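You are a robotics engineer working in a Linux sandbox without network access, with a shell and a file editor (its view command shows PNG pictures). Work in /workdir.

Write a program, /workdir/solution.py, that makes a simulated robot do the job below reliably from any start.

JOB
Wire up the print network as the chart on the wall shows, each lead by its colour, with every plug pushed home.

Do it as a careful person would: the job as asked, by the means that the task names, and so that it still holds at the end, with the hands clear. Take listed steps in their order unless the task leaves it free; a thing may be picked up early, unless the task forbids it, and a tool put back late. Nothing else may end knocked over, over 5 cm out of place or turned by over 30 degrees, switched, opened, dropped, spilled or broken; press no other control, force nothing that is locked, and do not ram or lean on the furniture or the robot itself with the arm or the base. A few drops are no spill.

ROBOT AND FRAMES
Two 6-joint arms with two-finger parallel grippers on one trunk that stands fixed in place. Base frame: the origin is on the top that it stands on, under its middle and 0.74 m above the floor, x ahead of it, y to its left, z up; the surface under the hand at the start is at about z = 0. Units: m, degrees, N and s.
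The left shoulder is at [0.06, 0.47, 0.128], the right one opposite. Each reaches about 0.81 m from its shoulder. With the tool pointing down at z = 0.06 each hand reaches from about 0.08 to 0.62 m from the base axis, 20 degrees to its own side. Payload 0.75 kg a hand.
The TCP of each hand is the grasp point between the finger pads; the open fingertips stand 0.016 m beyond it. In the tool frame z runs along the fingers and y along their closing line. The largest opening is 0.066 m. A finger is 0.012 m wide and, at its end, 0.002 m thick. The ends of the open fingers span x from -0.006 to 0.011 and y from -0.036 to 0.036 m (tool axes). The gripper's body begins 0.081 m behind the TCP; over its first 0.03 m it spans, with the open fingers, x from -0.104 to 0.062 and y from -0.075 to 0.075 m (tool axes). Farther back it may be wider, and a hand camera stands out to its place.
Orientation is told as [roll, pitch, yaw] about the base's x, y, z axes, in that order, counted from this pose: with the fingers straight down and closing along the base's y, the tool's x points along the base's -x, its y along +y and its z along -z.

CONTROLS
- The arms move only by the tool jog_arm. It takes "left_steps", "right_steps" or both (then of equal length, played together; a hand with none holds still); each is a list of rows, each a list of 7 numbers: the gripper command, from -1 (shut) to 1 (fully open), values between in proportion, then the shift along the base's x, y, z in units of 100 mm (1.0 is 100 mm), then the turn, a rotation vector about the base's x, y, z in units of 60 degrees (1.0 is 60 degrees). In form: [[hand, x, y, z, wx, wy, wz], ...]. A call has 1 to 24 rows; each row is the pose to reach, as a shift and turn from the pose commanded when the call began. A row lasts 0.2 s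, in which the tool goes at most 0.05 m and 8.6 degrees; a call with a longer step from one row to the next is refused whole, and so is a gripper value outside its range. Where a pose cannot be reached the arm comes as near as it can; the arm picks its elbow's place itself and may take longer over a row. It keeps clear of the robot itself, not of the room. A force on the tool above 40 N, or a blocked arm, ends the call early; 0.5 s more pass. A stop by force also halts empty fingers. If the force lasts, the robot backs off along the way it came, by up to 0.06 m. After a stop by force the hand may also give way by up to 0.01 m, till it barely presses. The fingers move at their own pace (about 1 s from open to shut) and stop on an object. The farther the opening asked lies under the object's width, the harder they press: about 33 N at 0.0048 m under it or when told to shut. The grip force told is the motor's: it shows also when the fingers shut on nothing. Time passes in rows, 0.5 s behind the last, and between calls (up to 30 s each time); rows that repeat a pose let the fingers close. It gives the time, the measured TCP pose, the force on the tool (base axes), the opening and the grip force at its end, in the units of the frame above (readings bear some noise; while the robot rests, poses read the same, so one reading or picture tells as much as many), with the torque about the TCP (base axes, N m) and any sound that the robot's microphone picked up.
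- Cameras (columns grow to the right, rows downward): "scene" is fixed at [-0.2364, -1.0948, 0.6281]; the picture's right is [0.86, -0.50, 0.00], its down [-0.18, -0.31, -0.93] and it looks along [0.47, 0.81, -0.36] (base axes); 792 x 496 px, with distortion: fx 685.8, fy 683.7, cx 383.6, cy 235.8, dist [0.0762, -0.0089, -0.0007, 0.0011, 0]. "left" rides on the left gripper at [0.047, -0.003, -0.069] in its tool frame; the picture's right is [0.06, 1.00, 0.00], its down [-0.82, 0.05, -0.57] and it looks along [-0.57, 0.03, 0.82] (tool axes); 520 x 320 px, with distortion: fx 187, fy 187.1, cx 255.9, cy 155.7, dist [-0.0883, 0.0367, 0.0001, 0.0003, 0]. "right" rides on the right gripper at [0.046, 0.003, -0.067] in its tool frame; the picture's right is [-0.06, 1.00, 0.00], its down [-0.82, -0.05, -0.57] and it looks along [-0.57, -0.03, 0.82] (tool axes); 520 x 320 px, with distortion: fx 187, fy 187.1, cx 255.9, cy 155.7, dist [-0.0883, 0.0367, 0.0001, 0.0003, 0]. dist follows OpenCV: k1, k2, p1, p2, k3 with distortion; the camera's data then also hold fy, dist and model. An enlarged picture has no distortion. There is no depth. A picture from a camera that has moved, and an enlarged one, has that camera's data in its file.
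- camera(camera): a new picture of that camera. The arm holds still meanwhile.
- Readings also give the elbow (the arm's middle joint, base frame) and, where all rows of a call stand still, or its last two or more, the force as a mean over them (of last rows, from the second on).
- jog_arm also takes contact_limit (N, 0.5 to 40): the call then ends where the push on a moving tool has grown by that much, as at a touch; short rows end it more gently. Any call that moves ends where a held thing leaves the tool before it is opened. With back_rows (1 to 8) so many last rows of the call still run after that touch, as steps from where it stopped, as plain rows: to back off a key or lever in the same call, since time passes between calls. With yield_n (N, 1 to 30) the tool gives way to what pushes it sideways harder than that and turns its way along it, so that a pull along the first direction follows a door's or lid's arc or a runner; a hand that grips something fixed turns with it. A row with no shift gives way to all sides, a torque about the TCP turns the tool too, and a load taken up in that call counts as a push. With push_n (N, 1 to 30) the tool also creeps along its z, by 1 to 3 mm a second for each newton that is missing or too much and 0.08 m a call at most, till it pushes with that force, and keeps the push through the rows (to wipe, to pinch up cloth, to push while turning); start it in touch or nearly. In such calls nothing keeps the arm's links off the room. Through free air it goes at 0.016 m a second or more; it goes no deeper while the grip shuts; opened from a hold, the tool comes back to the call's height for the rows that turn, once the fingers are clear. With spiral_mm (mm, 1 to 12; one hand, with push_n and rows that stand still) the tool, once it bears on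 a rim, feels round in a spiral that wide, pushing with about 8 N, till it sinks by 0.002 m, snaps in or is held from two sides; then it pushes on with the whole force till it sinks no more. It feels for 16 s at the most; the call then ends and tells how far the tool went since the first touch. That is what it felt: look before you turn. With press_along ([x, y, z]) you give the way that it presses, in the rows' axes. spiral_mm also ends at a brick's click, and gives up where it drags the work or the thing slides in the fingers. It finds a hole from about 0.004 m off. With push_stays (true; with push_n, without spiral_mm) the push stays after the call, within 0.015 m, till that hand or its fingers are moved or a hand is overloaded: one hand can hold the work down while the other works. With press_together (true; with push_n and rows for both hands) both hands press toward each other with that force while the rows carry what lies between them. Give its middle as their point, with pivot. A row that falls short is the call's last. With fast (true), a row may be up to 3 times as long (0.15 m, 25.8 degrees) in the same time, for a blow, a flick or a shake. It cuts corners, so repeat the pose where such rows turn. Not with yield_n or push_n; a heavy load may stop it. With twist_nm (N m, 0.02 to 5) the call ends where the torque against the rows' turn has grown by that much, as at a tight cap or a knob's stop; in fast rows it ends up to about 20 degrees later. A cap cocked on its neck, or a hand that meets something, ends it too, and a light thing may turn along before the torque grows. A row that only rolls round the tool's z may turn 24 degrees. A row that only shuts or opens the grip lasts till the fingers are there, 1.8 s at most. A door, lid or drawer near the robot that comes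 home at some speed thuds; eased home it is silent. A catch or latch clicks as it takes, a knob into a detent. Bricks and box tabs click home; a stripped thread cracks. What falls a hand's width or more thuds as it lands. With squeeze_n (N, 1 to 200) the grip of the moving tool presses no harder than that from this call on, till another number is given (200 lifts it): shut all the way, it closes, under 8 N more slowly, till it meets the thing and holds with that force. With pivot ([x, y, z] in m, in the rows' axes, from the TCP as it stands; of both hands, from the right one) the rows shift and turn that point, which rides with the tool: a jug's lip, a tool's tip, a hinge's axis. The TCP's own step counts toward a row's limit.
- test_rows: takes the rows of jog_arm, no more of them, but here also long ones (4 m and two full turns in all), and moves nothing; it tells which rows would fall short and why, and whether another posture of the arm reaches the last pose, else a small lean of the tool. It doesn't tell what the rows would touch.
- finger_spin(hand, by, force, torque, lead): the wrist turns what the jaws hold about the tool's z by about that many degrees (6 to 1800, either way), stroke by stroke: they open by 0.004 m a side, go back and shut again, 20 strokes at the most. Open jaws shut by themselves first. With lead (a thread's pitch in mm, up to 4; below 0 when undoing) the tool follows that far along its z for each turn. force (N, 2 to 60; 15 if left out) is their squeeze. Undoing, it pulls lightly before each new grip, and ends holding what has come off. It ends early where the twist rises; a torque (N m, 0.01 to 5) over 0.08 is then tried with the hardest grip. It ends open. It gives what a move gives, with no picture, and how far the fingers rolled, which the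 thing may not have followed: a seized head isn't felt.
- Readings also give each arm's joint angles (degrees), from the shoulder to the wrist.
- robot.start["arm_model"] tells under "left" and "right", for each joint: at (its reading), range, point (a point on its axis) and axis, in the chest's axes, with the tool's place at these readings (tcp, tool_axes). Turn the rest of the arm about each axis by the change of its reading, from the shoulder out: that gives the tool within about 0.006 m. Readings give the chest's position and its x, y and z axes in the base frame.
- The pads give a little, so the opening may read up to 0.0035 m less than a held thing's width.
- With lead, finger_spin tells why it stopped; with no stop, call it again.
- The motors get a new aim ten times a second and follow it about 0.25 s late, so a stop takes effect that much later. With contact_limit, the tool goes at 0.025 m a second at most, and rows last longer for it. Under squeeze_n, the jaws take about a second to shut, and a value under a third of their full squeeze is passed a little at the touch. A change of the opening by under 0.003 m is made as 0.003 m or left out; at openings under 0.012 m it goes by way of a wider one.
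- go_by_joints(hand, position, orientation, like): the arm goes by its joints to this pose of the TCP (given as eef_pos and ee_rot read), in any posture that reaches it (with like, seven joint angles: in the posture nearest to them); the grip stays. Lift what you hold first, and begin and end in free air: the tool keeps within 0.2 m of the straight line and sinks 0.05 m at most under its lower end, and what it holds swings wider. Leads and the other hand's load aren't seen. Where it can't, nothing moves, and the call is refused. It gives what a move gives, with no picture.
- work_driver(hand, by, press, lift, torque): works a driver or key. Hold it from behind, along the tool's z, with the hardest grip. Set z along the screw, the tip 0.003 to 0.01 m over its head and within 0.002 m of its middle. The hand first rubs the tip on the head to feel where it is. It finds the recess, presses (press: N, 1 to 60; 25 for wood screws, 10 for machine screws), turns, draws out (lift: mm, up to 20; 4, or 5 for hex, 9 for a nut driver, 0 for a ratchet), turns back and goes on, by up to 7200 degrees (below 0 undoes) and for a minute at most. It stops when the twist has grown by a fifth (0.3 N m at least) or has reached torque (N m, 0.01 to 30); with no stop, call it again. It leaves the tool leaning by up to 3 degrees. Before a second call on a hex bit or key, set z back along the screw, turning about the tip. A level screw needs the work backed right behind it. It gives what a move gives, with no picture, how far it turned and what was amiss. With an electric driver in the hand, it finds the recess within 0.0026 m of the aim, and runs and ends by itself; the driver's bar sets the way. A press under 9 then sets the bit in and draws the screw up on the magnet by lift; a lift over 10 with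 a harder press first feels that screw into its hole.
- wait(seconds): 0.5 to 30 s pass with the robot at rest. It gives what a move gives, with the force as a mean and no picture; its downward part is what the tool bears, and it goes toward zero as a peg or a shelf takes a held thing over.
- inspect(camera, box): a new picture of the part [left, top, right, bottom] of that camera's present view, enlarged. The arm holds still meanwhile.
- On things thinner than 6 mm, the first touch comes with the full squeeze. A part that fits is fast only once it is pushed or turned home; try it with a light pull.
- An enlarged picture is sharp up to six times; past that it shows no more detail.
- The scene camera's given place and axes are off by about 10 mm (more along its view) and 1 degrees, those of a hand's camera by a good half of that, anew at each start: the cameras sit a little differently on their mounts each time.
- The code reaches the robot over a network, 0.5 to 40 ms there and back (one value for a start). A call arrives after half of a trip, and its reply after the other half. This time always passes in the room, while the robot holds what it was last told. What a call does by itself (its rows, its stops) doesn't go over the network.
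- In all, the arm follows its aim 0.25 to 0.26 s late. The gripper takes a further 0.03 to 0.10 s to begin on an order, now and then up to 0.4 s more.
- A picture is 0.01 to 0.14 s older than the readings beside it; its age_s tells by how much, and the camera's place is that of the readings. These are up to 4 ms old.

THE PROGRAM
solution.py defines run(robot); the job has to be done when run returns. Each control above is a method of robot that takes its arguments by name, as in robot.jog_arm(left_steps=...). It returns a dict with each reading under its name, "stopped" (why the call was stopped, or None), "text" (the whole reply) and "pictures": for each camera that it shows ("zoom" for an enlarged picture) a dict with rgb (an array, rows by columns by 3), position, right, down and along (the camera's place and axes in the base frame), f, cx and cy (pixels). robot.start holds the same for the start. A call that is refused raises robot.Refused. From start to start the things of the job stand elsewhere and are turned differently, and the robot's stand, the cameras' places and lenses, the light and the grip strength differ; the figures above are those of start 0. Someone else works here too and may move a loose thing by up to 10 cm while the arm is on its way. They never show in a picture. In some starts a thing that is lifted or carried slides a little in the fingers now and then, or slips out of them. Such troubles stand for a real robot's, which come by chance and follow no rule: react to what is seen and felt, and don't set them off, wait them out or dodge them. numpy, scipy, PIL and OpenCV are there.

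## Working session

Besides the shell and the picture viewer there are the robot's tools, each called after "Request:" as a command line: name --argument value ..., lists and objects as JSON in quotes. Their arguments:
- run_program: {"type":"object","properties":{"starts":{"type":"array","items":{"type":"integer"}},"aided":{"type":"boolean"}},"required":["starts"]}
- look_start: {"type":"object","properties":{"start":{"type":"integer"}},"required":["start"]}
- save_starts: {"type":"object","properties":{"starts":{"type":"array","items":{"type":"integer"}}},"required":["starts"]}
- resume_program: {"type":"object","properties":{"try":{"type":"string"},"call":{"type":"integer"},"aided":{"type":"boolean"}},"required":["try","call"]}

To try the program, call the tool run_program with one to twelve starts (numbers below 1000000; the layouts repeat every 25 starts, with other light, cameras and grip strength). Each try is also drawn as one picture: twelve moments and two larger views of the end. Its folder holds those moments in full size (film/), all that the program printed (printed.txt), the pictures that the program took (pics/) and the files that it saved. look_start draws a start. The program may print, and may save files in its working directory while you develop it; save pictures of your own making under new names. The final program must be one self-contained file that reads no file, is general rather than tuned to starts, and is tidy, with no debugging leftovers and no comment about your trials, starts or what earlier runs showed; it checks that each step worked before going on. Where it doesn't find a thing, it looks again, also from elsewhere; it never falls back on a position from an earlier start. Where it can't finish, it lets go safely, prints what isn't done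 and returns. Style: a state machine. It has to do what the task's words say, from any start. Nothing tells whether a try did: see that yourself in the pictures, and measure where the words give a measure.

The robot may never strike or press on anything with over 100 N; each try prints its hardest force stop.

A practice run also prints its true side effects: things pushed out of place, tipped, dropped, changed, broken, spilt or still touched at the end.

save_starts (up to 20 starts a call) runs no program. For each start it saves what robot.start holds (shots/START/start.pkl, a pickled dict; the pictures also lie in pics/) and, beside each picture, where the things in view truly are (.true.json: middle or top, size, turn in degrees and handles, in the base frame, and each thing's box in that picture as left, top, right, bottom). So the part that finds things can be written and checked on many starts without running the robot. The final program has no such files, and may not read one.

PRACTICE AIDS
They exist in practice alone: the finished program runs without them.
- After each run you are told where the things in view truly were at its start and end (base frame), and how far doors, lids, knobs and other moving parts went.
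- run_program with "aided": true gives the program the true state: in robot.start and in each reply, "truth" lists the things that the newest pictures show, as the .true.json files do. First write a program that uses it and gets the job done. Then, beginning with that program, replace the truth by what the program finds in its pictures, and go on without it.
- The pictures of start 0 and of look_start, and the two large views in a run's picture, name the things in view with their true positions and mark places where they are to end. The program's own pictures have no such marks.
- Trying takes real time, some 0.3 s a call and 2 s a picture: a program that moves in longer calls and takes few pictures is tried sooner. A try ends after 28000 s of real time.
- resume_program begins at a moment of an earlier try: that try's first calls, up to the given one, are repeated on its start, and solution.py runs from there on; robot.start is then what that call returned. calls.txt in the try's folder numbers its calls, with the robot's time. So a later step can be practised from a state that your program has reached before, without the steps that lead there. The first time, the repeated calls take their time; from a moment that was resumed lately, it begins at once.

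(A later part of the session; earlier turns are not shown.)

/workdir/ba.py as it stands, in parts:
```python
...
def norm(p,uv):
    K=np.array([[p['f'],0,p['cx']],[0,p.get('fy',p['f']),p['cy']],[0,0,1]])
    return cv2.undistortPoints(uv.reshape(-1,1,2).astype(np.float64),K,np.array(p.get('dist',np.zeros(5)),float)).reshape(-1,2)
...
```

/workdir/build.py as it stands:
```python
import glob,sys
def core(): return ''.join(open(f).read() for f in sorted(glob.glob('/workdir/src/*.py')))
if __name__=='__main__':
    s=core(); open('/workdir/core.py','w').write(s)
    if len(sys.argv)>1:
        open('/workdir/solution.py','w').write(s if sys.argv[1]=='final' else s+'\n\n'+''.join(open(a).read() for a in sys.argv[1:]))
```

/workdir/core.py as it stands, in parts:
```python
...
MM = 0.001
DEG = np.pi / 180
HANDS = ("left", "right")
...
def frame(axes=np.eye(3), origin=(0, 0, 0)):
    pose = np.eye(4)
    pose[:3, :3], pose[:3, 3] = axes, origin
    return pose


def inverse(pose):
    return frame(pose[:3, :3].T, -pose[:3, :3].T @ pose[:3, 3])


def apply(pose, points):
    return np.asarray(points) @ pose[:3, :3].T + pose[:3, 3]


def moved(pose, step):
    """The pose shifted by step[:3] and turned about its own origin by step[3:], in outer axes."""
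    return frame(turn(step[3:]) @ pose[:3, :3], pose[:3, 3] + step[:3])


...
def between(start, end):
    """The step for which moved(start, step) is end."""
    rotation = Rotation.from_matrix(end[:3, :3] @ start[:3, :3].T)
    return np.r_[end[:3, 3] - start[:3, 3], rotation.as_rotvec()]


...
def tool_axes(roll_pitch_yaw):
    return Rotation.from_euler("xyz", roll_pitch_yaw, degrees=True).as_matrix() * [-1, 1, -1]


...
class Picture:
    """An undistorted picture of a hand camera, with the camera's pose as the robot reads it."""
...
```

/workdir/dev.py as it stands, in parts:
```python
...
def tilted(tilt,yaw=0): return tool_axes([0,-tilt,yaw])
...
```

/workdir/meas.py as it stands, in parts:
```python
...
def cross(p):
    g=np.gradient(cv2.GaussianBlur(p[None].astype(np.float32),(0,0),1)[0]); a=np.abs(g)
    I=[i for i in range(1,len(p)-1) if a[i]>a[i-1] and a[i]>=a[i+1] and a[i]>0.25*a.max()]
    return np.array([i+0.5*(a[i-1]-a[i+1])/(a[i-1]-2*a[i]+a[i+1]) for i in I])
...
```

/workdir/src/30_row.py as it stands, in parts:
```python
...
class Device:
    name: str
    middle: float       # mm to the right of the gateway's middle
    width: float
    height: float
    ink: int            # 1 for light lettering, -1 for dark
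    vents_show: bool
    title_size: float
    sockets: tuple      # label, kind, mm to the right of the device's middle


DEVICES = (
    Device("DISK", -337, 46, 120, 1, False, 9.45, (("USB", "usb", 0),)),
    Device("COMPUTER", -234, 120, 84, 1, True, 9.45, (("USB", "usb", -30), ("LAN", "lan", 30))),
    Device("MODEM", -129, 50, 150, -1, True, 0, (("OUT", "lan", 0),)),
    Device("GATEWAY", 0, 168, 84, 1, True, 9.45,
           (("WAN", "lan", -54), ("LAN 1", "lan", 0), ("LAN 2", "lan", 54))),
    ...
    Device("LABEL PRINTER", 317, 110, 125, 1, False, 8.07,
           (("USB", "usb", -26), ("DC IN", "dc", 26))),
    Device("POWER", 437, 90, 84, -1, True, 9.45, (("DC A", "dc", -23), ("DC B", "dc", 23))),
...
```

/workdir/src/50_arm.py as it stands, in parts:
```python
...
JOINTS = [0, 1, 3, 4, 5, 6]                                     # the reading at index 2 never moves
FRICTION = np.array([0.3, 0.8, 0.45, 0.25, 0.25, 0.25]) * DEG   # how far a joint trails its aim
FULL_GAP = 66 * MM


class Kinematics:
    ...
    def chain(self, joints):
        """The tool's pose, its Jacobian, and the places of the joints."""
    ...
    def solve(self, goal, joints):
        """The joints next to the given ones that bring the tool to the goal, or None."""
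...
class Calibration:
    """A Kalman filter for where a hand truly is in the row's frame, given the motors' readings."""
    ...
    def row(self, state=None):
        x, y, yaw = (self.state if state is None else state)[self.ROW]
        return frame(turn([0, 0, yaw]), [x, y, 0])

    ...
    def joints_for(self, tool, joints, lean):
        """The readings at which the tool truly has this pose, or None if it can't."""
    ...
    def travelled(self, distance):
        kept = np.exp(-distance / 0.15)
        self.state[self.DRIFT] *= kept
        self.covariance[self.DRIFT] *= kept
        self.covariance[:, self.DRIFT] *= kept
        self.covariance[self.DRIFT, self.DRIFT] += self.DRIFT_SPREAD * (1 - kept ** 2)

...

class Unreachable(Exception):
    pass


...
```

```bash
cd /workdir; cat dims.py lm.py lib0.py mont.py; cat solution.py; ls runs; ls shots/0 shots/0/pics; python3 -c "
import json;d=json.load(open('shots/0/pics/000_scene.true.json'));print(json.dumps(d)[:2500])"
```

```text
import pickle,cv2,numpy as np
from core import *
from scipy.optimize import least_squares
from scipy.ndimage import distance_transform_edt as edt, map_coordinates
from mont import mont
pics,log=pickle.load(open('runs/006_start0/pics.pkl','rb'))
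def rbox(size,r,c=(0,0,0)):
    a=np.linspace(0,np.pi/2,4); d=np.array([[np.cos(u)*np.cos(v),np.sin(u)*np.cos(v),np.sin(v)] for u in a for v in a[:-1]]+[[0,0,1]])
    s=np.stack(np.meshgrid(*[[-1,1]]*3),-1).reshape(-1,1,3)
    return (s*(np.array(size)/2-r+r*d)).reshape(-1,3)+c
def lathe(prof,n=32):
    a=np.arange(n)*2*np.pi/n
    return np.array([[x,r*np.cos(t),r*np.sin(t)] for x,r in prof for t in a])
def parts(kind,d):
    if kind=='dc':
        L,tl,r0,bl,r1,r2,fr=d; return [lathe([(L/2,7-fr),(L/2-fr*.3,7-fr*.3),(L/2-fr,7),(-L/2+tl,7),(-L/2,r0)]),lathe([(-L/2,r1),(-L/2-bl,r2)])]
    L,h,r,bl,r1,r2=d; w={'usb':16,'rj':15}[kind]
    return [rbox((L,w,h),r),lathe([(-L/2,r1),(-L/2-bl,r2)])]
def outline(P,pose,pp):
    H=[]
    for v in pp:
        px=P.project(apply(pose,v*MM)); H.append(px[cv2.convexHull(px.astype(np.float32),returnPoints=False)[:,0]])
    return H
def sd(h,pts):
    a=h;b=np.roll(h,-1,0);e=b-a;t=np.clip(np.einsum('pnk,nk->pn',pts[:,None]-a,e)/(np.sum(e*e,1)+1e-12),0,1)
    d=np.linalg.norm(pts[:,None]-a-t[...,None]*e,axis=2).min(1)
    cr=e[:,0]*(pts[:,None,1]-a[:,1])-e[:,1]*(pts[:,None,0]-a[:,0])
    ins=(cr>=0).all(1)|(cr<=0).all(1); return np.where(ins,-d,d)
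# index, kind, centre pixel (upright, 1.5x montage), yaw
def px(u,v): return np.array([519-u/1.5,320-v/1.5])
V={'rj':[(21,(317*1.5,160*1.5),12),(23,(460,285),12),(23,(275,185),12)],
   'usb':[(27,(308*1.5,150*1.5),-16),(29,(470,235),-16),(35,(350,118),-16),(37,(505,138),-16)],
   'dc':[(33,(450,220),-15),(35,(475,255),-15),(37,(430,258),-15)]}
D0={'rj':[32,14,1.5,15,4.5,3],'usb':[31,12,1.5,15,4.5,3],'dc':[32,3,5,15,4.5,3,1]}
ims=[]
for kind in V:
    data=[]
    for i,c,yaw in V[kind]:
        P=Picture(pics[i]); c=px(*c); cam=P.read_pose
        ray=cam[:3,:3]@np.r_[(c-P.centre)/P.f,1]; p=cam[:3,3]+ray*(0.007-cam[2,3])/ray[2]
        pose=inverse(cam)@frame(turn([0,0,yaw*DEG]),p)
        rgb=blurred(P.rgb,0.7); ch=rgb/(rgb.sum(2,keepdims=True)+20); col=ch[int(c[1]),int(c[0])]
        if kind=='usb':
            ch=blurred(ch,1.0); b=ch[...,2]-ch[...,0]; m=(b>(b[int(c[1])-3:int(c[1])+3,int(c[0])-3:int(c[0])+3].mean()-0.016))
        else:
            up=cv2.resize(P.rgb,None,fx=1,fy=1); s=up[...,0]-up[...,2] ; m=s>0.5*np.percentile(s[int(c[1])-15:int(c[1])+15,int(c[0])-15:int(c[0])+15],30)+3
        n,lab=cv2.connectedComponents(cv2.morphologyEx(np.uint8(m),cv2.MORPH_OPEN,np.ones((3,3)))); m=lab==lab[int(c[1]),int(c[0])]
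        cs=max(cv2.findContours(cv2.resize(blurred(np.float32(m),0.7),None,fx=4,fy=4,interpolation=cv2.INTER_CUBIC).__gt__(0.5).astype(np.uint8),cv2.RETR_EXTERNAL,cv2.CHAIN_APPROX_NONE)[0],key=len)[::6,0]/4-0.375
        data.append([P,pose,cs])
    def res(x,free=True):
        nd=len(D0[kind]); d=x[:nd] if free else D0[kind]; pp=parts(kind,d); R=[]
        for k,(P,pose,cs) in enumerate(data):
            s=x[nd+6*k:nd+6*k+6]; q=moved(pose,np.r_[s[:3]*MM,s[3:]*DEG])
            H=outline(P,q,pp+[lathe([(-20,2),(-70,2)],8)])
            r=np.min([sd(h,cs) for h in H],0); far=sd(H[2],cs)<np.minimum(sd(H[0],cs),sd(H[1],cs))-3
            R.append(r*keep[k]); R.append(s[3:]/3)
        R.append((x[:nd]-D0[kind])*0.1)
        return np.concatenate(R)
    x=np.r_[D0[kind],np.zeros(6*len(data))]; nd=len(D0[kind])
    for it,fs in enumerate((8,3,1,0.7)):
        keep=[]
        for k,(P,pose,cs) in enumerate(data):
            s=x[nd+6*k:nd+6*k+6]; q=moved(pose,np.r_[s[:3]*MM,s[3:]*DEG]); H=outline(P,q,parts(kind,x[:nd]))
            keep.append(np.minimum(sd(H[0],cs),sd(H[1],cs))<(25,10,5,4)[it])
        x=least_squares(res,x,loss='cauchy',f_scale=fs,args=(it>1,),diff_step=None,x_scale=1,max_nfev=25).x
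    print(kind,np.round(x[:nd],2))
    for k,(P,pose,cs) in enumerate(data):
        s=x[nd+6*k:nd+6*k+6]; q=moved(pose,np.r_[s[:3]*MM,s[3:]*DEG]); L=x[0]
        N={'rj':rbox((14,11.7,8),0.01,(L/2+7,0,0)),'usb':rbox((11,12,4.5),0.01,(L/2+5.5,0,0)),'dc':lathe([(L/2,2.75),(L/2+9.5,2.75)])}[kind]
        H=outline(P,q,parts(kind,x[:nd])+[N])
        im=cv2.resize(np.uint8(P.rgb[:,:,::-1]),None,fx=3,fy=3,interpolation=cv2.INTER_CUBIC)
        for h in H: cv2.polylines(im,[np.int32((h*3+1)*16)],True,(255,0,255),1,cv2.LINE_AA,4)
        c=np.int32(P.project(q[:3,3])*3); im=cv2.copyMakeBorder(im,300,300,300,300,0)[c[1]+80:c[1]+520,c[0]:c[0]+600]
        ims.append(im); print('  ',np.round(s,1))
mont(ims,'v/a.png',3)
import sys,pickle,cv2,numpy as np
from mont import mont
# lm.py run cols scale selection(python expr on i,p)
L,kw=pickle.load(open(f'runs/{sys.argv[1]}/pics.pkl','rb'))
ims=[]
for i,p in enumerate(L):
    if eval(sys.argv[4]):
        im=np.ascontiguousarray(p['rgb'][::-1,::-1,::-1]); cv2.putText(im,f"{i} {p['tag']}",(3,14),0,0.5,(255,0,255),1); ims.append(im)
mont(ims,'v/a.png',int(sys.argv[2]),flip=False,scale=float(sys.argv[3]))
import numpy as np, time, os, pickle, sys
from scipy.spatial.transform import Rotation as Ro
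R0=np.diag([-1.,1,-1])
def rot(rpy): return Ro.from_euler('xyz',rpy,degrees=True).as_matrix()@R0
def rv(v): return Ro.from_rotvec(v).as_matrix()
def lg(R): return Ro.from_matrix(R).as_rotvec()
def T(R,p):
    M=np.eye(4); M[:3,:3]=R; M[:3,3]=p; return M
J6=[0,1,3,4,5,6]
class Kin:
    def __init__(s,start,h):
        m=start['arm_model'][h]; c=np.array(start['chest position'])
        s.at=np.radians(m['at'])[J6]; s.pt=np.array(m['point'])[J6]+c; s.ax=np.array(m['axis'])[J6]; s.ax/=np.linalg.norm(s.ax,axis=1)[:,None]
        s.M=T(Ro.from_matrix(np.array(m['tool_axes']).T).as_matrix(),np.array(m['tcp'])+c)
    def fk(s,q):
        A=np.eye(4); P=[];X=[]
        for i in range(6):
            P.append(A[:3,:3]@s.pt[i]+A[:3,3]); X.append(A[:3,:3]@s.ax[i])
            R=rv(s.ax[i]*(q[i]-s.at[i])); A=A@T(R,s.pt[i]-R@s.pt[i])
        A=A@s.M; P=np.array(P);X=np.array(X)
        return A,np.vstack([np.cross(X,A[:3,3]-P).T,X.T]),P
    def ik(s,G,q):
        q=np.array(q,float)
        for _ in range(50):
            A,J,_=s.fk(q); e=np.r_[G[:3,3]-A[:3,3],lg(G[:3,:3]@A[:3,:3].T)]
            if np.abs(e).max()<1e-7: break
            d=np.linalg.solve(J.T@J+1e-8*np.eye(6),J.T@e); q+=d*min(1,0.3/np.abs(d).max())
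        return q
def pose(r,h): return T(rot(r[h+'_ee_rot']),r[h+'_eef_pos'])
def joints(r,h): return np.radians(r[h+'_joint angles'])[J6]

class Dev:
    def __init__(s,robot):
        s.robot=robot; s.r=robot.start; s.g={'left':1,'right':1}; s.pics=[]; s.log=[]
        s.K={h:Kin(robot.start,h) for h in s.g} if 'arm_model' in robot.start else {h:Kin(pickle.load(open('/workdir/shots/0/start.pkl','rb')),h) for h in s.g}
    def pose(s,h): return pose(s.r,h)
    def jog(s,h,d,dR=(0,0,0),g=None,hold=0,step=0.04,**kw):
        if g is not None: s.g[h]=g
        d=np.array(d,float); dR=np.array(dR,float)
        n=int(max(1,np.ceil(np.linalg.norm(d)/step),np.ceil(np.linalg.norm(dR)/7)))
        rows=[[s.g[h],*(d*10*k/n),*(dR/60*k/n)] for k in list(range(1,n+1))+[n]*hold]
        s.r=s.robot.jog_arm(**{h+'_steps':[[float(x) for x in w] for w in rows]},**kw)
        if s.r['stopped']: print('STOP',s.r['stopped'])
        s.log.append((h,d,dR,{k:v for k,v in s.r.items() if k!='pictures'}))
        return s.r
    def go(s,h,G,g=None,n=1,**kw):
        for _ in range(n):
            C=s.pose(h); s.jog(h,G[:3,3]-C[:3,3],np.degrees(lg(G[:3,:3]@C[:3,:3].T)),g,**kw)
    def cam(s,h,box=None,tag=''):
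        r=s.robot.camera(camera=h) if box is None else s.robot.inspect(camera=h,box=[float(b) for b in box])
        p=dict(r['pictures'][h if box is None else 'zoom']); p.update(hand=h,tag=tag,truth=r.get('truth'))
        if h!='scene': p.update(pose=s.pose(h),q=joints(s.r,h),gap=s.r[h+'_finger_gap'],force=s.r[h+'_force'])
        s.pics.append(p); return p
    def save(s): pickle.dump((s.pics,s.log),open('pics.pkl','wb'))
    def show(s,h,t=''):
        r=s.r; print(t,r['t'],r[h+'_eef_pos'],r[h+'_ee_rot'],'F',r[h+'_force'],'gap',r[h+'_finger_gap'],r[h+'_grasp_force'],[l for l in r['text'].split('\n') if not l.startswith(('left_','right_','chest','t:','left joints','right joints'))])
import sys,cv2,numpy as np
def mont(files,out,cols=3,flip=True,scale=1.0,label=True):
    ims=[]
    for f in files:
        im=cv2.imread(f) if isinstance(f,str) else f
        if flip: im=im[::-1,::-1]
        if scale!=1: im=cv2.resize(im,None,fx=scale,fy=scale,interpolation=cv2.INTER_AREA if scale<1 else cv2.INTER_CUBIC)
        im=np.ascontiguousarray(im)
        if label and isinstance(f,str): cv2.putText(im,f.split('/')[-1][:-4],(3,12),0,0.45,(255,0,255),1)
        ims.append(im)
    H=max(i.shape[0] for i in ims);W=max(i.shape[1] for i in ims)
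    rows=(len(ims)+cols-1)//cols
    o=np.zeros((rows*H,cols*W,3),np.uint8)
    for k,i in enumerate(ims): o[k//cols*H:k//cols*H+i.shape[0],k%cols*W:k%cols*W+i.shape[1]]=i
    cv2.imwrite(out,o)
if __name__=='__main__':
    mont(sys.argv[4:],sys.argv[1],int(sys.argv[2]),scale=abs(float(sys.argv[3])),flip=float(sys.argv[3])>0)
import sys; sys.path.insert(0,'/workdir')
from dev import *
import dev,builtins
def run(robot):
    f=open('log.txt','w'); dev.print=lambda *a: builtins.print(*a,file=f)
    L,R=Arm(robot,'left'),Arm(robot,'right')
    R.move(inverse(R.calibration.row())@frame(tilted(0),[0.33,-0.35,0.20]))
    for a in (L,R):
        setup(a); s=a.side
        for y in (0.0,0.17,0.30):
            a.move(frame(tilted(0),[-0.11,y*s-(0.05 if s<0 else 0)-(0.05 if s<0 and y>0.2 else 0),0.18]),rest=1)
            observe(a,snap(a,[0,0,520,320],'wide')); snap(a,[100,0,420,197],'survey')
        if s>0:
            a.move(frame(tilted(0,35),[-0.11,0.28,0.18]),rest=1); snap(a,[0,0,520,320],'wall')
        a.move(frame(tilted(0),[-0.11,0.33 if s>0 else -0.42,0.16]))
    save()
003_start0
004_start0
005_start0
006_start0
007_start0
007_start13
007_start2
007_start20
007_start6
008_start0
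009_start0
010_start0
011_start0
012_start0
013_start0
013_start6
014_start0
014_start6
015_start0
016_start0
017_start0
018_start0
019_start1
019_start10
019_start3
019_start4
019_start5
019_start7
019_start8
019_start9
shots/0:
pics
start.pkl

shots/0/pics:
000_left.json
000_left.png
000_left.true.json
000_right.json
000_right.png
000_right.true.json
000_scene.json
000_scene.png
000_scene.true.json
{"time_s": 0.0, "things": [{"name": "black usb lead", "centre": [0.216, 0.343, 0.003], "corners": [[0.148, 0.337, 0.002], [0.161, 0.298, 0.002], [0.308, 0.351, 0.006], [0.289, 0.401, 0.006]], "top_z": 0.006, "box": [207, 248, 273, 276]}, {"name": "black usb plug", "centre": [0.313, 0.411, 0.006], "size": [0.016, 0.012, 0.057], "yaw": -69.0, "tilt": 90, "foot_top_z": [0.0, 0.012], "box": [256, 241, 275, 250]}, {"name": "black usb plug", "centre": [0.333, 0.36, 0.006], "size": [0.016, 0.012, 0.057], "yaw": -69.0, "tilt": 90, "foot_top_z": [0.0, 0.012], "box": [272, 246, 290, 256]}, {"name": "blue network lead", "centre": [0.147, 0.187, 0.003], "corners": [[0.082, 0.212, 0.002], [0.078, 0.165, 0.002], [0.235, 0.16, 0.007], [0.235, 0.214, 0.007]], "top_z": 0.007, "box": [192, 280, 273, 308]}, {"name": "blue network plug", "centre": [0.263, 0.214, 0.007], "size": [0.015, 0.014, 0.061], "yaw": -90.0, "tilt": 90, "foot_top_z": [0.0, 0.014], "box": [263, 272, 290, 283]}, {"name": "blue network plug", "centre": [0.263, 0.16, 0.007], "size": [0.015, 0.014, 0.061], "yaw": -90.0, "tilt": 90, "foot_top_z": [0.0, 0.014], "box": [272, 281, 300, 292]}, {"name": "yellow network lead", "centre": [0.258, 0.095, 0.003], "corners": [[0.184, 0.098, 0.002], [0.196, 0.059, 0.002], [0.35, 0.087, 0.007], [0.339, 0.14, 0.007]], "top_z": 0.007, "box": [260, 287, 313, 316]}, {"name": "yellow network plug",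 "centre": [0.367, 0.146, 0.007], "size": [0.015, 0.014, 0.061], "yaw": -78.0, "tilt": 90, "foot_top_z": [0.0, 0.014]}, {"name": "yellow network plug", "centre": [0.378, 0.093, 0.007], "size": [0.015, 0.014, 0.061], "yaw": -78.0, "tilt": 90, "foot_top_z": [0.0, 0.014], "box": [351, 282, 360, 291]}, {"name": "green network lead", "centre": [0.255, -0.026, 0.004], "corners": [[0.185, -0.023, 0.003], [0.195, -0.063, 0.006], [0.347, -0.024, 0.007], [0.334, 0.01, 0.007]], "top_z": 0.007, "box": [284, 313, 361, 341]}, {"name": "green network plug", "centre": [0.363, 0.011, 0.007], "size": [0.015, 0.014, 0.061], "yaw": -87.0, "tilt": 90, "foot_top_z": [0.0, 0.014], "box": [351, 299, 374, 311]}, {"name": "green network plug", "centre": [0.374, -0.015, 0.007], "size": [0.015, 0.014, 0.061], "yaw": -72.0, "tilt": 90, "foot_top_z": [0.0, 0.014], "box": [359, 301, 383, 315]}, {"name": "grey usb lead", "centre": [0.262, -0.089, 0.003], "corners": [[0.19, -0.087, 0.002], [0.337, -0.143, 0.006], [0.353, -0.093, 0.006], [0.209, -0.045, 0.002]], "top_z": 0.006, "box": [295, 327, 386, 351]}, {"name": 
```

View /workdir/start0/pics/000_scene.png

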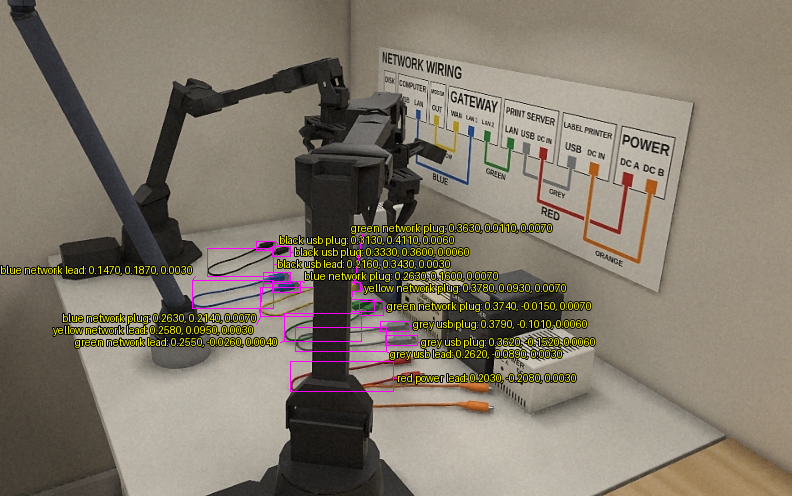

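```bash
cd /workdir; ls runs/019_start*/pics | head -60; cat plot.py; python3 - <<'E'
import json,pickle,numpy as np
for s in range(25):
    T={}
    for c in ('scene','left','right'):
        for t in json.load(open(f'shots/{s}/pics/000_{c}.true.json'))['things']:
            T[(t['name'],tuple(t['centre']))]=t
    print(s,len([1 for k in T if 'plug' in k[0]]),[ (k[0],k[1],t.get('yaw')) for k,t in T.items() if 'plug' not in k[0] and 'lead' not in k[0]][:2])
E
```

```text
runs/019_start1/pics:
000_left.json
000_left.png
000_right.json
000_right.png
000_scene.json
000_scene.png
003_zoom.json
003_zoom.png
006_zoom.json
006_zoom.png
008_zoom.json
008_zoom.png
010_zoom.json
010_zoom.png
013_zoom.json
013_zoom.png
015_zoom.json
015_zoom.png
016_zoom.json
016_zoom.png
018_zoom.json
018_zoom.png
019_zoom.json
019_zoom.png
022_zoom.json
022_zoom.png
023_zoom.json
023_zoom.png
025_zoom.json
025_zoom.png
029_zoom.json
029_zoom.png
031_zoom.json
031_zoom.png

runs/019_start10/pics:
000_left.json
000_left.png
000_right.json
000_right.png
000_scene.json
000_scene.png
003_zoom.json
003_zoom.png
006_zoom.json
006_zoom.png
008_zoom.json
008_zoom.png
010_zoom.json
010_zoom.png

runs/019_start3/pics:
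000_left.json
000_left.png
000_right.json
000_right.png
000_scene.json
000_scene.png
003_zoom.json
import cv2,numpy as np
COL=[(255,0,0),(0,160,0),(0,0,255),(200,150,0),(200,0,200),(0,150,255),(0,0,0),(120,120,120)]
def panel(series,w=780,h=220,title='',x=None,dots=False):
    im=np.full((h,w,3),255,np.uint8)
    S=[np.asarray(s,float) for s in series]
    lo=min(np.nanmin(s) for s in S);hi=max(np.nanmax(s) for s in S);hi+=1e-9
    X=[np.arange(len(s)) if x is None else np.asarray(x if np.ndim(x[0])==0 else x[i],float) for i,s in enumerate(S)]
    x0=min(a.min() for a in X);x1=max(a.max() for a in X)+1e-9
    fy=lambda v:h-15-(v-lo)/(hi-lo)*(h-30); fx=lambda v:45+(v-x0)/(x1-x0)*(w-55)
    for v in np.linspace(lo,hi,5): cv2.line(im,(45,int(fy(v))),(w,int(fy(v))),(225,225,225)); cv2.putText(im,f'{v:.3g}',(0,int(fy(v))+4),0,0.35,(0,0,0))
    for v in np.linspace(x0,x1,6): cv2.putText(im,f'{v:.3g}',(int(fx(v))-15,h-2),0,0.35,(0,0,0))
    for k,s in enumerate(S):
        P=np.c_[fx(X[k]),fy(s)]; P=P[np.isfinite(P).all(1)].astype(np.int32)
        if not dots: cv2.polylines(im,[P],False,COL[k%8],1,cv2.LINE_AA)
        for p in P: cv2.circle(im,tuple(int(a) for a in p),1 if not dots else 2,COL[k%8],-1)
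    cv2.putText(im,title,(50,12),0,0.45,(0,0,0)); return im
def grid(ps,cols,out):
    while len(ps)%cols: ps.append(np.full_like(ps[0],255))
    cv2.imwrite(out,np.vstack([np.hstack(ps[i:i+cols]) for i in range(0,len(ps),cols)]))
0 10 []
1 10 []
2 10 []
3 10 []
4 10 []
5 10 []
6 10 []
7 10 []
8 10 []
9 10 []
10 10 []
11 10 []
12 10 []
13 10 []
14 10 []
15 10 []
16 10 []
17 10 []
18 10 []
19 10 []
20 10 []
21 10 []
22 10 []
23 10 []
24 10 []
```

```bash
cd /workdir; python3 mont.py v/a.png 3 1 runs/019_start1/pics/0{15,16,18,19,22,23,25,29,31}_zoom.png; python3 - <<'E'
import json,pickle,numpy as np
for s in range(25):
    T={}
    for c in ('scene','left','right'):
        for t in json.load(open(f'shots/{s}/pics/000_{c}.true.json'))['things']:
            T[(t['name'],tuple(t['centre']))]=t
    print(s,' | '.join(f"{k[0][:3]} {k[1][0]*1e3:.0f},{k[1][1]*1e3:.0f},{k[1][2]*1e3:.0f} {t.get('yaw')+90:.0f}" for k,t in T.items() if 'plug' in k[0]))
E
```

```text
0 bla 313,411,6 21 | bla 333,360,6 21 | blu 263,214,7 0 | blu 263,160,7 0 | yel 367,146,7 12 | yel 378,93,7 12 | gre 363,11,7 3 | gre 374,-15,7 18 | gre 379,-101,6 -16 | gre 362,-152,6 -19
1 bla 438,419,6 10 | bla 441,366,6 4 | blu 398,315,7 13 | blu 395,266,8 10 | yel 474,257,7 -24 | yel 453,207,7 -23 | gre 445,87,7 -33 | gre 416,41,7 -33 | gre 374,-42,6 -7 | gre 368,-95,6 -7
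2 bla 353,333,6 35 | bla 384,290,6 31 | blu 435,231,7 6 | blu 436,184,7 5 | yel 459,116,7 -7 | yel 445,69,7 -15 | gre 470,19,7 11 | gre 480,-35,7 11 | gre 471,-114,6 15 | gre 485,-167,6 15
3 bla 437,438,6 -10 | bla 428,385,6 -10 | blu 381,302,7 23 | blu 402,252,7 23 | yel 484,186,7 -7 | yel 477,132,7 -7 | gre 432,87,7 -4 | gre 428,34,7 -4 | gre 384,-20,6 33 | gre 401,-64,6 32
4 bla 435,317,6 -1 | bla 430,263,6 0 | blu 321,224,8 -36 | blu 305,182,7 -25 | yel 423,124,7 7 | yel 429,71,7 7 | gre 415,4,7 9 | gre 424,-49,7 9 | gre 326,-82,6 1 | gre 327,-136,6 1
5 bla 391,410,6 -7 | bla 385,357,6 -7 | blu 337,232,7 3 | blu 340,179,7 3 | yel 437,243,7 -4 | yel 433,189,7 -4 | gre 438,139,7 -17 | gre 422,87,7 -17 | gre 413,-118,6 -4 | gre 410,-172,6 -4
6 bla 464,397,6 14 | bla 477,344,6 14 | blu 423,276,7 21 | blu 442,226,7 21 | yel 472,109,7 -12 | yel 460,56,7 -12 | gre 478,6,7 12 | gre 489,-47,7 12 | gre 370,-84,6 9 | gre 378,-137,6 9
7 bla 462,384,6 -34 | bla 432,339,6 -34 | blu 420,261,7 26 | blu 444,212,7 26 | yel 443,147,7 15 | yel 458,95,7 15 | gre 459,3,7 15 | gre 473,-48,7 10 | gre 405,-90,7 -16 | gre 390,-153,6 -15
8 bla 419,438,6 -28 | bla 394,390,6 -28 | blu 430,309,7 -36 | blu 398,265,7 -36 | yel 401,165,7 6 | yel 406,111,7 5 | gre 460,67,7 -8 | gre 453,13,7 -8 | gre 466,-71,6 20 | gre 460,-137,9 15
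9 bla 388,351,6 -30 | bla 361,304,6 -30 | blu 414,234,7 -28 | blu 388,186,7 -28 | yel 463,123,7 -18 | yel 447,72,7 -18 | gre 460,10,7 3 | gre 462,-44,7 3 | gre 391,-88,6 -8 | gre 384,-141,6 -8
10 bla 428,295,6 -6 | bla 422,241,6 -6 | blu 324,230,7 12 | blu 335,177,7 12 | yel 415,138,7 17 | yel 430,87,7 17 | gre 353,39,7 28 | gre 379,-8,7 28 | gre 358,-57,7 -8 | gre 350,-111,6 -3
11 bla 368,361,6 5 | bla 373,308,6 5 | blu 427,250,7 18 | blu 444,200,7 19 | yel 379,141,7 2 | yel 380,87,7 1 | gre 397,22,7 -4 | gre 382,-31,7 -7 | gre 322,-85,6 -23 | gre 312,-133,6 -28
12 bla 369,440,6 -6 | bla 363,386,6 -6 | blu 369,322,7 -8 | blu 361,268,7 -8 | yel 311,175,7 -15 | yel 301,143,7 -6 | gre 371,62,7 -31 | gre 348,13,7 -28 | gre 382,-52,6 -2 | gre 366,-98,6 1
13 bla 411,401,6 13 | bla 420,357,6 12 | blu 442,264,7 -28 | blu 414,217,7 -30 | yel 480,137,7 0 | yel 480,83,7 0 | gre 441,-3,7 -16 | gre 427,-55,7 -16 | gre 460,-106,6 -3 | gre 458,-160,6 -3
14 bla 388,375,6 24 | bla 410,326,6 24 | blu 348,239,7 0 | blu 348,185,7 0 | yel 404,150,7 4 | yel 408,96,7 4 | gre 349,36,7 -6 | gre 336,-18,7 -2 | gre 363,-74,6 -25 | gre 350,-121,6 -26
15 bla 365,368,6 30 | bla 392,321,6 31 | blu 317,256,7 -4 | blu 312,203,7 -5 | yel 303,127,7 9 | yel 306,77,7 5 | gre 308,-1,7 -16 | gre 298,-52,7 -18 | gre 363,-105,6 -8 | gre 355,-159,6 -8
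16 bla 389,306,6 -1 | bla 379,251,6 3 | blu 311,289,7 6 | blu 299,228,7 16 | yel 302,181,7 1 | yel 304,127,7 1 | gre 300,94,7 6 | gre 306,40,7 6 | gre 377,-32,6 -4 | gre 373,-85,6 -4
17 bla 436,355,6 -1 | bla 435,301,6 -1 | blu 393,254,7 13 | blu 405,202,7 13 | yel 429,163,7 2 | yel 430,109,7 2 | gre 331,32,7 31 | gre 359,-15,7 31 | gre 356,-87,6 27 | gre 379,-136,6 25
18 bla 396,376,6 -9 | bla 387,323,6 -9 | blu 341,274,7 16 | blu 356,222,8 12 | yel 435,154,7 -23 | yel 411,105,7 -23 | gre 337,21,7 20 | gre 351,-23,7 17 | gre 384,-92,6 -17 | gre 362,-142,6 -14
19 bla 394,393,6 -5 | bla 389,339,6 -5 | blu 374,251,7 12 | blu 383,199,7 10 | yel 353,106,7 -17 | yel 345,70,7 -17 | gre 393,-6,7 -8 | gre 385,-59,7 -8 | gre 391,-101,6 -1 | gre 390,-155,6 -1
20 bla 334,414,6 21 | bla 354,363,6 21 | blu 266,291,7 22 | blu 287,241,7 22 | yel 396,207,7 -36 | yel 364,164,7 -36 | gre 323,78,7 -2 | gre 320,24,7 -2 | gre 323,-31,6 -15 | gre 309,-83,6 -15
21 bla 390,400,6 25 | bla 413,351,6 25 | blu 322,277,7 5 | blu 327,223,7 5 | yel 417,170,7 17 | yel 433,118,7 17 | gre 348,49,7 25 | gre 370,2,8 25 | gre 373,-67,6 -29 | gre 345,-114,6 -29
22 bla 401,414,6 -29 | bla 375,367,6 -29 | blu 438,254,7 -9 | blu 429,200,7 -10 | yel 410,117,7 22 | yel 430,67,7 21 | gre 378,9,8 -13 | gre 369,-41,7 -12 | gre 341,-97,6 14 | gre 354,-152,6 18
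23 bla 372,405,6 9 | bla 380,351,6 9 | blu 377,241,7 25 | blu 400,192,7 25 | yel 368,124,7 27 | yel 372,72,7 23 | gre 400,2,7 7 | gre 409,-50,7 4 | gre 364,-88,6 -2 | gre 362,-142,6 -2
24 bla 388,389,6 25 | bla 411,340,6 25 | blu 340,272,7 7 | blu 347,219,7 7 | yel 396,153,7 7 | yel 402,99,7 7 | gre 404,19,7 29 | gre 427,-20,7 28 | gre 430,-72,6 2 | gre 435,-126,6 5
```

View /workdir/v/a.png

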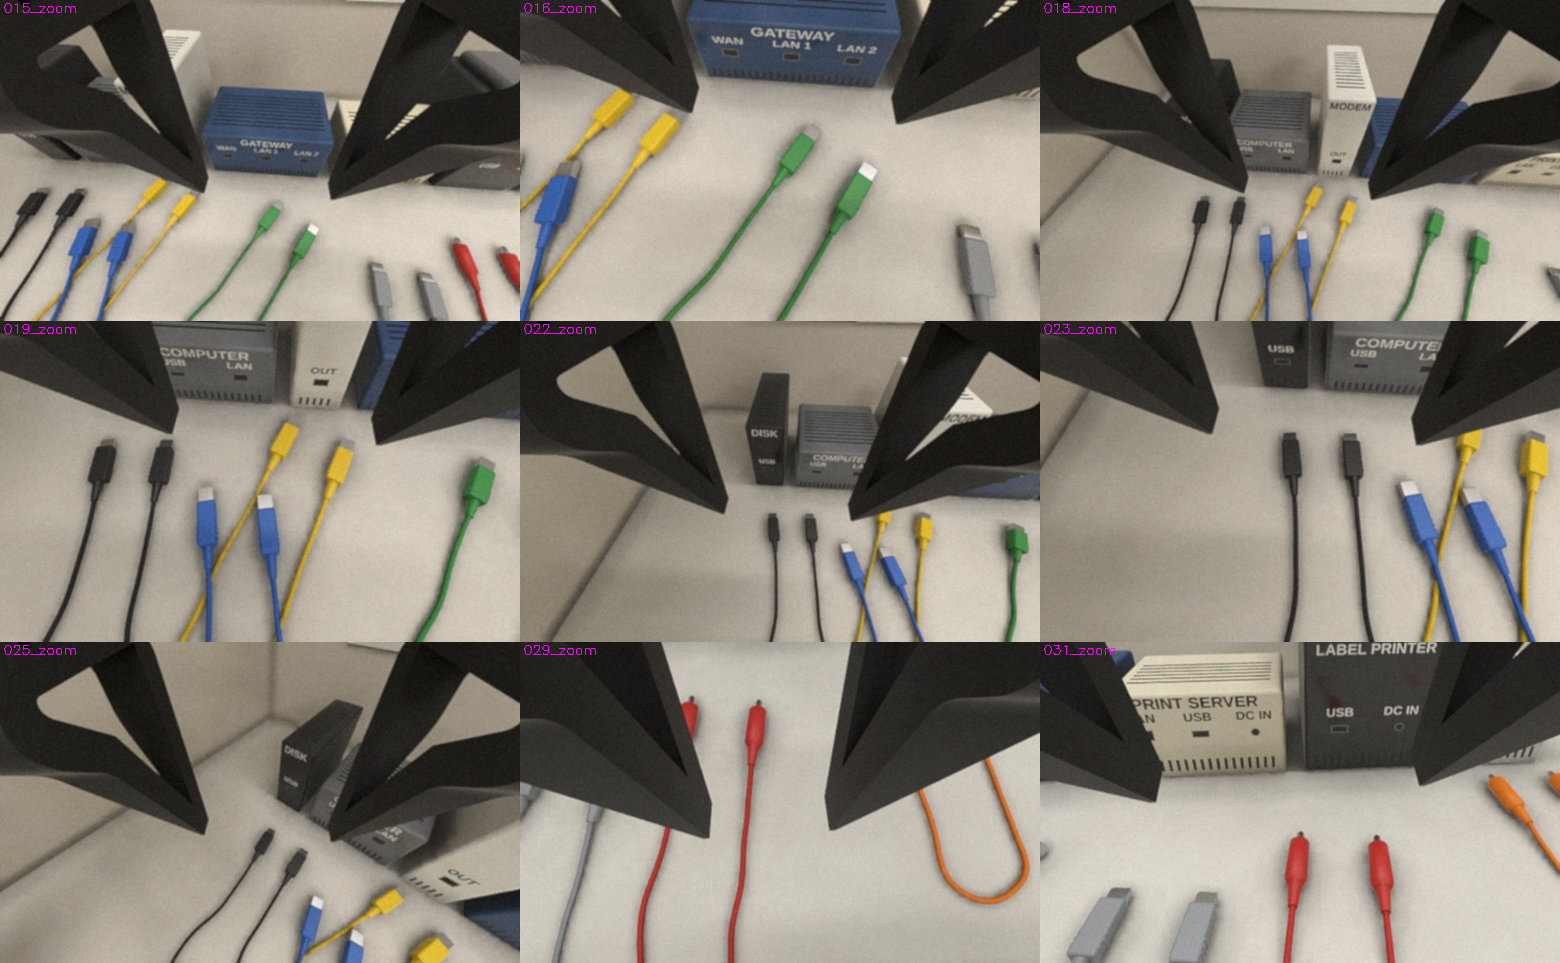

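```bash
cd /workdir; python3 - <<'E'
s=open('src/50_arm.py').read()
head=s[:s.index('class Unreachable')]
head=head.replace('''FULL_GAP = 66 * MM
''','''STIFFNESS = np.array([70, 230, 260, 50, 90, 10.0])              # N m per radian
FULL_GAP = 66 * MM
SIDE_LIMIT = 0.56                                               # the side wall stands just beyond
''')
tail='''def hand_points(gap):
    """Points on the outside of a hand in tool axes; the first four are the fingertips."""
    half = gap / 2 / MM
    side = np.array([[7.4, half, 16], [-2.9, half, 16], [-11, half + 2, -7], [-20, half + 5, -35],
                     [-22, half + 42, -70], [18, half + 42, -55], [-30, 62, -90], [62, 30, -85],
                     [-66, 21, -95], [-102, 21, -96], [-111, 21, -117]])
    return np.stack([side, side * [1, -1, 1]], axis=1).reshape(-1, 3) * MM


def device_distance(points):
    """How far each point (row frame) is from the nearest device."""
    middles = np.array([-device.middle for device in DEVICES]) * MM
    sizes = np.array([[device.width / 2, device.top] for device in DEVICES]) * MM
    beyond = np.stack(np.broadcast_arrays(-points[:, :1], np.abs(points[:, 1:2] - middles) - sizes[:, 0],
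                                          points[:, 2:] - sizes[:, 1]), axis=-1)
    return (np.linalg.norm(np.maximum(beyond, 0), axis=-1) + np.minimum(beyond.max(axis=-1), 0)).min(axis=1)


class Unreachable(Exception):
    pass


class Arm:
    """Moves one hand to poses in the row's frame, making up for the friction in its joints."""

    def __init__(self, robot, hand):
        self.robot, self.hand = robot, hand
        self.side = 1 if hand == "left" else -1
        self.kinematics = Kinematics(robot.start["arm_model"][hand], robot.start["chest position"])
        self.take_in(robot.start)
        self.aim = self.joints
        self.opening = FULL_GAP
        stated = inverse(self.read_pose) @ Picture(robot.start["pictures"][hand]).read_pose
        self.calibration = Calibration(self.kinematics, stated, inverse(stated))
        self.home_joints = self.joints

    def take_in(self, reply):
        self.reply = reply
        self.read_pose = frame(tool_axes(self.reading("ee_rot")), self.reading("eef_pos"))
        coarse = np.radians(self.reading("joint angles"))[JOINTS]
        fine = self.kinematics.solve(self.read_pose, coarse)
        self.joints = coarse if fine is None or np.abs(fine - coarse).max() > DEG else fine

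    def reading(self, name):
        return np.array(self.reply[f"{self.hand}_{name}"])

    @property
    def gap(self):
        return float(self.reading("finger_gap"))

    @property
    def lean(self):
        """For each joint, from -1 to 1: the side on which friction holds it off its aim."""
        return np.clip((self.aim - self.joints) / FRICTION, -1, 1)

    @property
    def camera(self):
        return self.calibration.camera(self.joints, self.lean)

    @property
    def tool(self):
        return self.camera @ self.calibration.tool_in_camera

    def ease(self, tool, joints, opening):
        """1 for a posture well clear of the joints' limits and of the room, below 0 for a bad one."""
        limits = self.kinematics.limits
        points = apply(tool, hand_points(opening))
        widest = apply(self.calibration.row(), points)[:, 1].max()
        elbow = self.kinematics.chain(joints)[2][2]
        return min(1, (joints[2] - 14 * DEG) / (25 * DEG), (joints[4] - 7 * DEG) / (15 * DEG),
                   np.min(np.minimum(joints - limits[:, 0], limits[:, 1] - joints)) / (8 * DEG) - 0.2,
                   (SIDE_LIMIT - max(widest, elbow[1] + 0.03)) / 0.02,
                   device_distance(points[6:]).min() / 0.012 - 0.3, points[6:, 2].min() / 0.012 - 0.5)

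    def ease_at(self, tool, opening):
        joints = self.calibration.joints_for(tool, self.home_joints, np.zeros(6))
        return -9 if joints is None else self.ease(tool, joints, opening)

    def plan(self, goals, stride=0.03):
        """The joints' aims, row by row, for straight moves through the goals."""
        pose, joints, lean, aims = self.tool, self.joints, self.lean, []
        least = min(-0.1, self.ease(pose, joints, self.opening) - 0.3)
        for goal in goals:
            step = between(pose, goal)
            count = int(max(np.linalg.norm(step[:3]) / stride, np.linalg.norm(step[3:]) / (5 * DEG))) + 1
            for k in range(1, count + 1):
                tool = moved(pose, step * k / count)
                ahead = self.calibration.joints_for(tool, joints, lean)
                if ahead is None or self.ease(tool, ahead, self.opening) < least:
                    raise Unreachable
                joints, lean = ahead, np.clip(lean + (ahead - joints) / (0.03 * DEG), -1, 1)
                aims.append(joints + lean * FRICTION)
            pose = goal
        return aims

    def play(self, aims, touching=False, **options):
        """Takes the joints' aims through the given ones. Returns why the robot stopped, or None."""
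        rows = []
        for before, after in zip([self.aim, *aims], aims):
            step = between(self.kinematics.tool(before), self.kinematics.tool(after))
            count = int(max(np.linalg.norm(step[:3]) / 0.045, np.linalg.norm(step[3:]) / (8 * DEG))) + 1
            rows += list(np.linspace(before, after, count + 1)[1:])
        for first in range(0, len(rows), 24):
            origin, read_before = self.kinematics.tool(self.aim), self.read_pose
            part = rows[first:first + 24]
            steps = [[2 * self.opening / FULL_GAP - 1,
                      *(between(origin, self.kinematics.tool(aim)) / ([0.1] * 3 + [60 * DEG] * 3)).tolist()]
                     for aim in part]
            self.take_in(self.robot.jog_arm(**{f"{self.hand}_steps": steps}, **options))
            step = between(read_before, self.read_pose)
            self.calibration.travelled(np.linalg.norm(step[:3]) + 0.2 * np.linalg.norm(step[3:]) + MM)
            self.aim = self.joints if self.reply["stopped"] else part[-1]
            if not touching:
                self.aim = self.joints + self.lean * FRICTION
            if self.reply["stopped"]:
                return self.reply["stopped"]
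        return None

    def move(self, *goals, opening=None, stride=0.03, rest=0, **options):
        """Moves through the goals. Returns why the robot stopped early, or None."""
        if opening is not None:
            self.opening = opening
        aims = self.plan(goals, stride) or [self.aim]
        return self.play(aims + aims[-1:] * rest, **options)

    def aim_for(self, force, point):
        """The aim under which a point of the blocked tool presses with this force (row frame)."""
        axes = self.calibration.row()[:3, :3]
        wrench = np.r_[axes @ force, axes @ np.cross(point - self.tool[:3, 3], force)]
        return self.joints + self.kinematics.chain(self.joints)[1].T @ wrench / STIFFNESS

    def picture(self, box):
        reply = self.robot.inspect(camera=self.hand, box=[float(side) for side in box])
        return Picture(reply["pictures"]["zoom"])
'''
open('src/50_arm.py','w').write(head+tail)
s=open('src/30_row.py').read()
s=s.replace('''    sockets: tuple      # label, kind, mm to the right of the device's middle
''','''    sockets: tuple      # label, kind, mm to the right of the device's middle
    lid: float = 0

    @property
    def top(self):
        return self.height + self.lid
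''').replace('''(("USB", "usb", -26), ("DC IN", "dc", 26))),''','''(("USB", "usb", -26), ("DC IN", "dc", 26)), lid=18),''')
open('src/30_row.py','w').write(s)
E
python3 build.py; cat > t1.py <<'E'
from dev import *
class Rb: start=pickle.load(open('shots/0/start.pkl','rb'))
for h in HANDS:
    a=Arm(Rb,h); print(h,a.kinematics.points*1e3,a.kinematics.limits/DEG)
    B=inverse(a.calibration.row())
    for t,z in ((0,.2),(15,0.22),(25,0.2),(25,0.12)):
        print('tilt',t,'z',z)
        for x in (0.15,0.2,0.25,0.3,0.35,0.4):
            print(x,' '.join('%5.1f'%a.ease_at(B@frame(tilted(t),[x,y*a.side,z]),FULL_GAP) for y in np.arange(-0.15,0.5,0.05)))
    break
import time; t=time.time(); [a.ease_at(B@frame(tilted(10),[.3,.2,.2]),FULL_GAP) for _ in range(20)]; print((time.time()-t)/20)
t=time.time(); [a.ease_at(B@frame(tilted(10),[.3,-.5,.2]),FULL_GAP) for _ in range(20)]; print((time.time()-t)/20)
E
python3 t1.py
```

```text
left [[ 60.  469.9  79.7]
 [ 60.  469.9 127.7]
 [167.8 326.9 375.7]
 [282.4 174.9 437. ]
 [339.7  98.9 467.7]
 [338.6 100.3 363. ]] [[-175.  175.]
 [-104.   70.]
 [   2.  178.]
 [-175.  175.]
 [-105.  126.]
 [-175.  175.]]
tilt 0 z 0.2
0.15  -9.0  -9.0   0.8   1.0   1.0   1.0   1.0   1.0   0.2  -1.7  -3.0  -2.7   0.8
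0.2  -9.0  -9.0   0.3   1.0   1.0   1.0   1.0   1.0   1.0  -0.0  -0.7  -0.2   1.0
0.25  -9.0  -9.0  -9.0   1.0   1.0   1.0   1.0   1.0   1.0   1.0   1.0   1.0   1.0
0.3  -9.0  -9.0  -9.0   0.8   1.0   1.0   1.0   1.0   1.0   1.0   1.0   1.0   1.0
0.35  -9.0  -9.0  -9.0  -9.0   1.0   1.0   1.0   1.0   1.0   1.0   1.0   1.0   1.0
0.4  -9.0  -9.0  -9.0  -9.0   0.1   1.0   1.0   1.0   1.0   1.0   1.0   1.0   1.0
tilt 15 z 0.22
0.15  -9.0  -9.0   0.8   1.0   1.0   1.0   1.0   1.0  -0.8  -3.1  -5.2  -6.3  -2.5
0.2  -9.0  -9.0   0.6   1.0   1.0   1.0   1.0   1.0   0.1  -1.8  -3.0  -2.7   0.8
0.25  -9.0  -9.0  -9.0   1.0   1.0   1.0   1.0   1.0   1.0  -0.1  -0.8  -0.3   1.0
0.3  -9.0  -9.0  -9.0   1.0   1.0   1.0   1.0   1.0   1.0   1.0   1.0   1.0   1.0
0.35  -9.0  -9.0  -9.0   0.6   1.0   1.0   1.0   1.0   1.0   1.0   1.0   1.0   1.0
0.4  -9.0  -9.0  -9.0  -9.0   1.0   1.0   1.0   1.0   1.0   1.0   1.0   1.0   1.0
tilt 25 z 0.2
0.15  -9.0  -9.0   1.0   1.0   1.0   1.0   1.0   1.0  -0.8  -3.4  -6.0  -8.3  -9.6
0.2  -9.0  -9.0   1.0   1.0   1.0   1.0   1.0   1.0  -0.4  -2.7  -4.6  -5.2  -1.0
0.25  -9.0  -9.0   1.0   1.0   1.0   1.0   1.0   1.0   0.7  -1.1  -2.2  -1.8   1.0
0.3  -9.0  -9.0   0.6   1.0   1.0   1.0   1.0   1.0   1.0   0.6  -0.1   0.4   1.0
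0.35  -9.0  -9.0  -9.0   1.0   1.0   1.0   1.0   1.0   1.0   1.0   1.0   1.0   1.0
0.4  -9.0  -9.0  -9.0   0.9   1.0   1.0   1.0   1.0   1.0   1.0   1.0   1.0   1.0
tilt 25 z 0.12
0.15  -9.0   0.7   1.0   1.0   1.0   1.0   1.0   1.0   0.4  -2.4  -5.4  -8.4 -10.3
0.2  -9.0   0.6   1.0   1.0   1.0   1.0   1.0   1.0   0.9  -1.6  -4.0  -5.1  -1.0
0.25  -9.0   0.1   1.0   1.0   1.0   1.0   1.0   1.0   1.0  -0.1  -1.5  -1.4   1.0
0.3  -9.0  -9.0   1.0   1.0   1.0   1.0   1.0   1.0   1.0   1.0   0.6   0.8   1.0
0.35  -9.0  -9.0   1.0   1.0   1.0   1.0   1.0   1.0   1.0   1.0   1.0   1.0   1.0
0.4  -9.0  -9.0   0.2   1.0   1.0   1.0   1.0   1.0   1.0   1.0   1.0   1.0   1.0
0.0010183095932006837
0.005238246917724609
```

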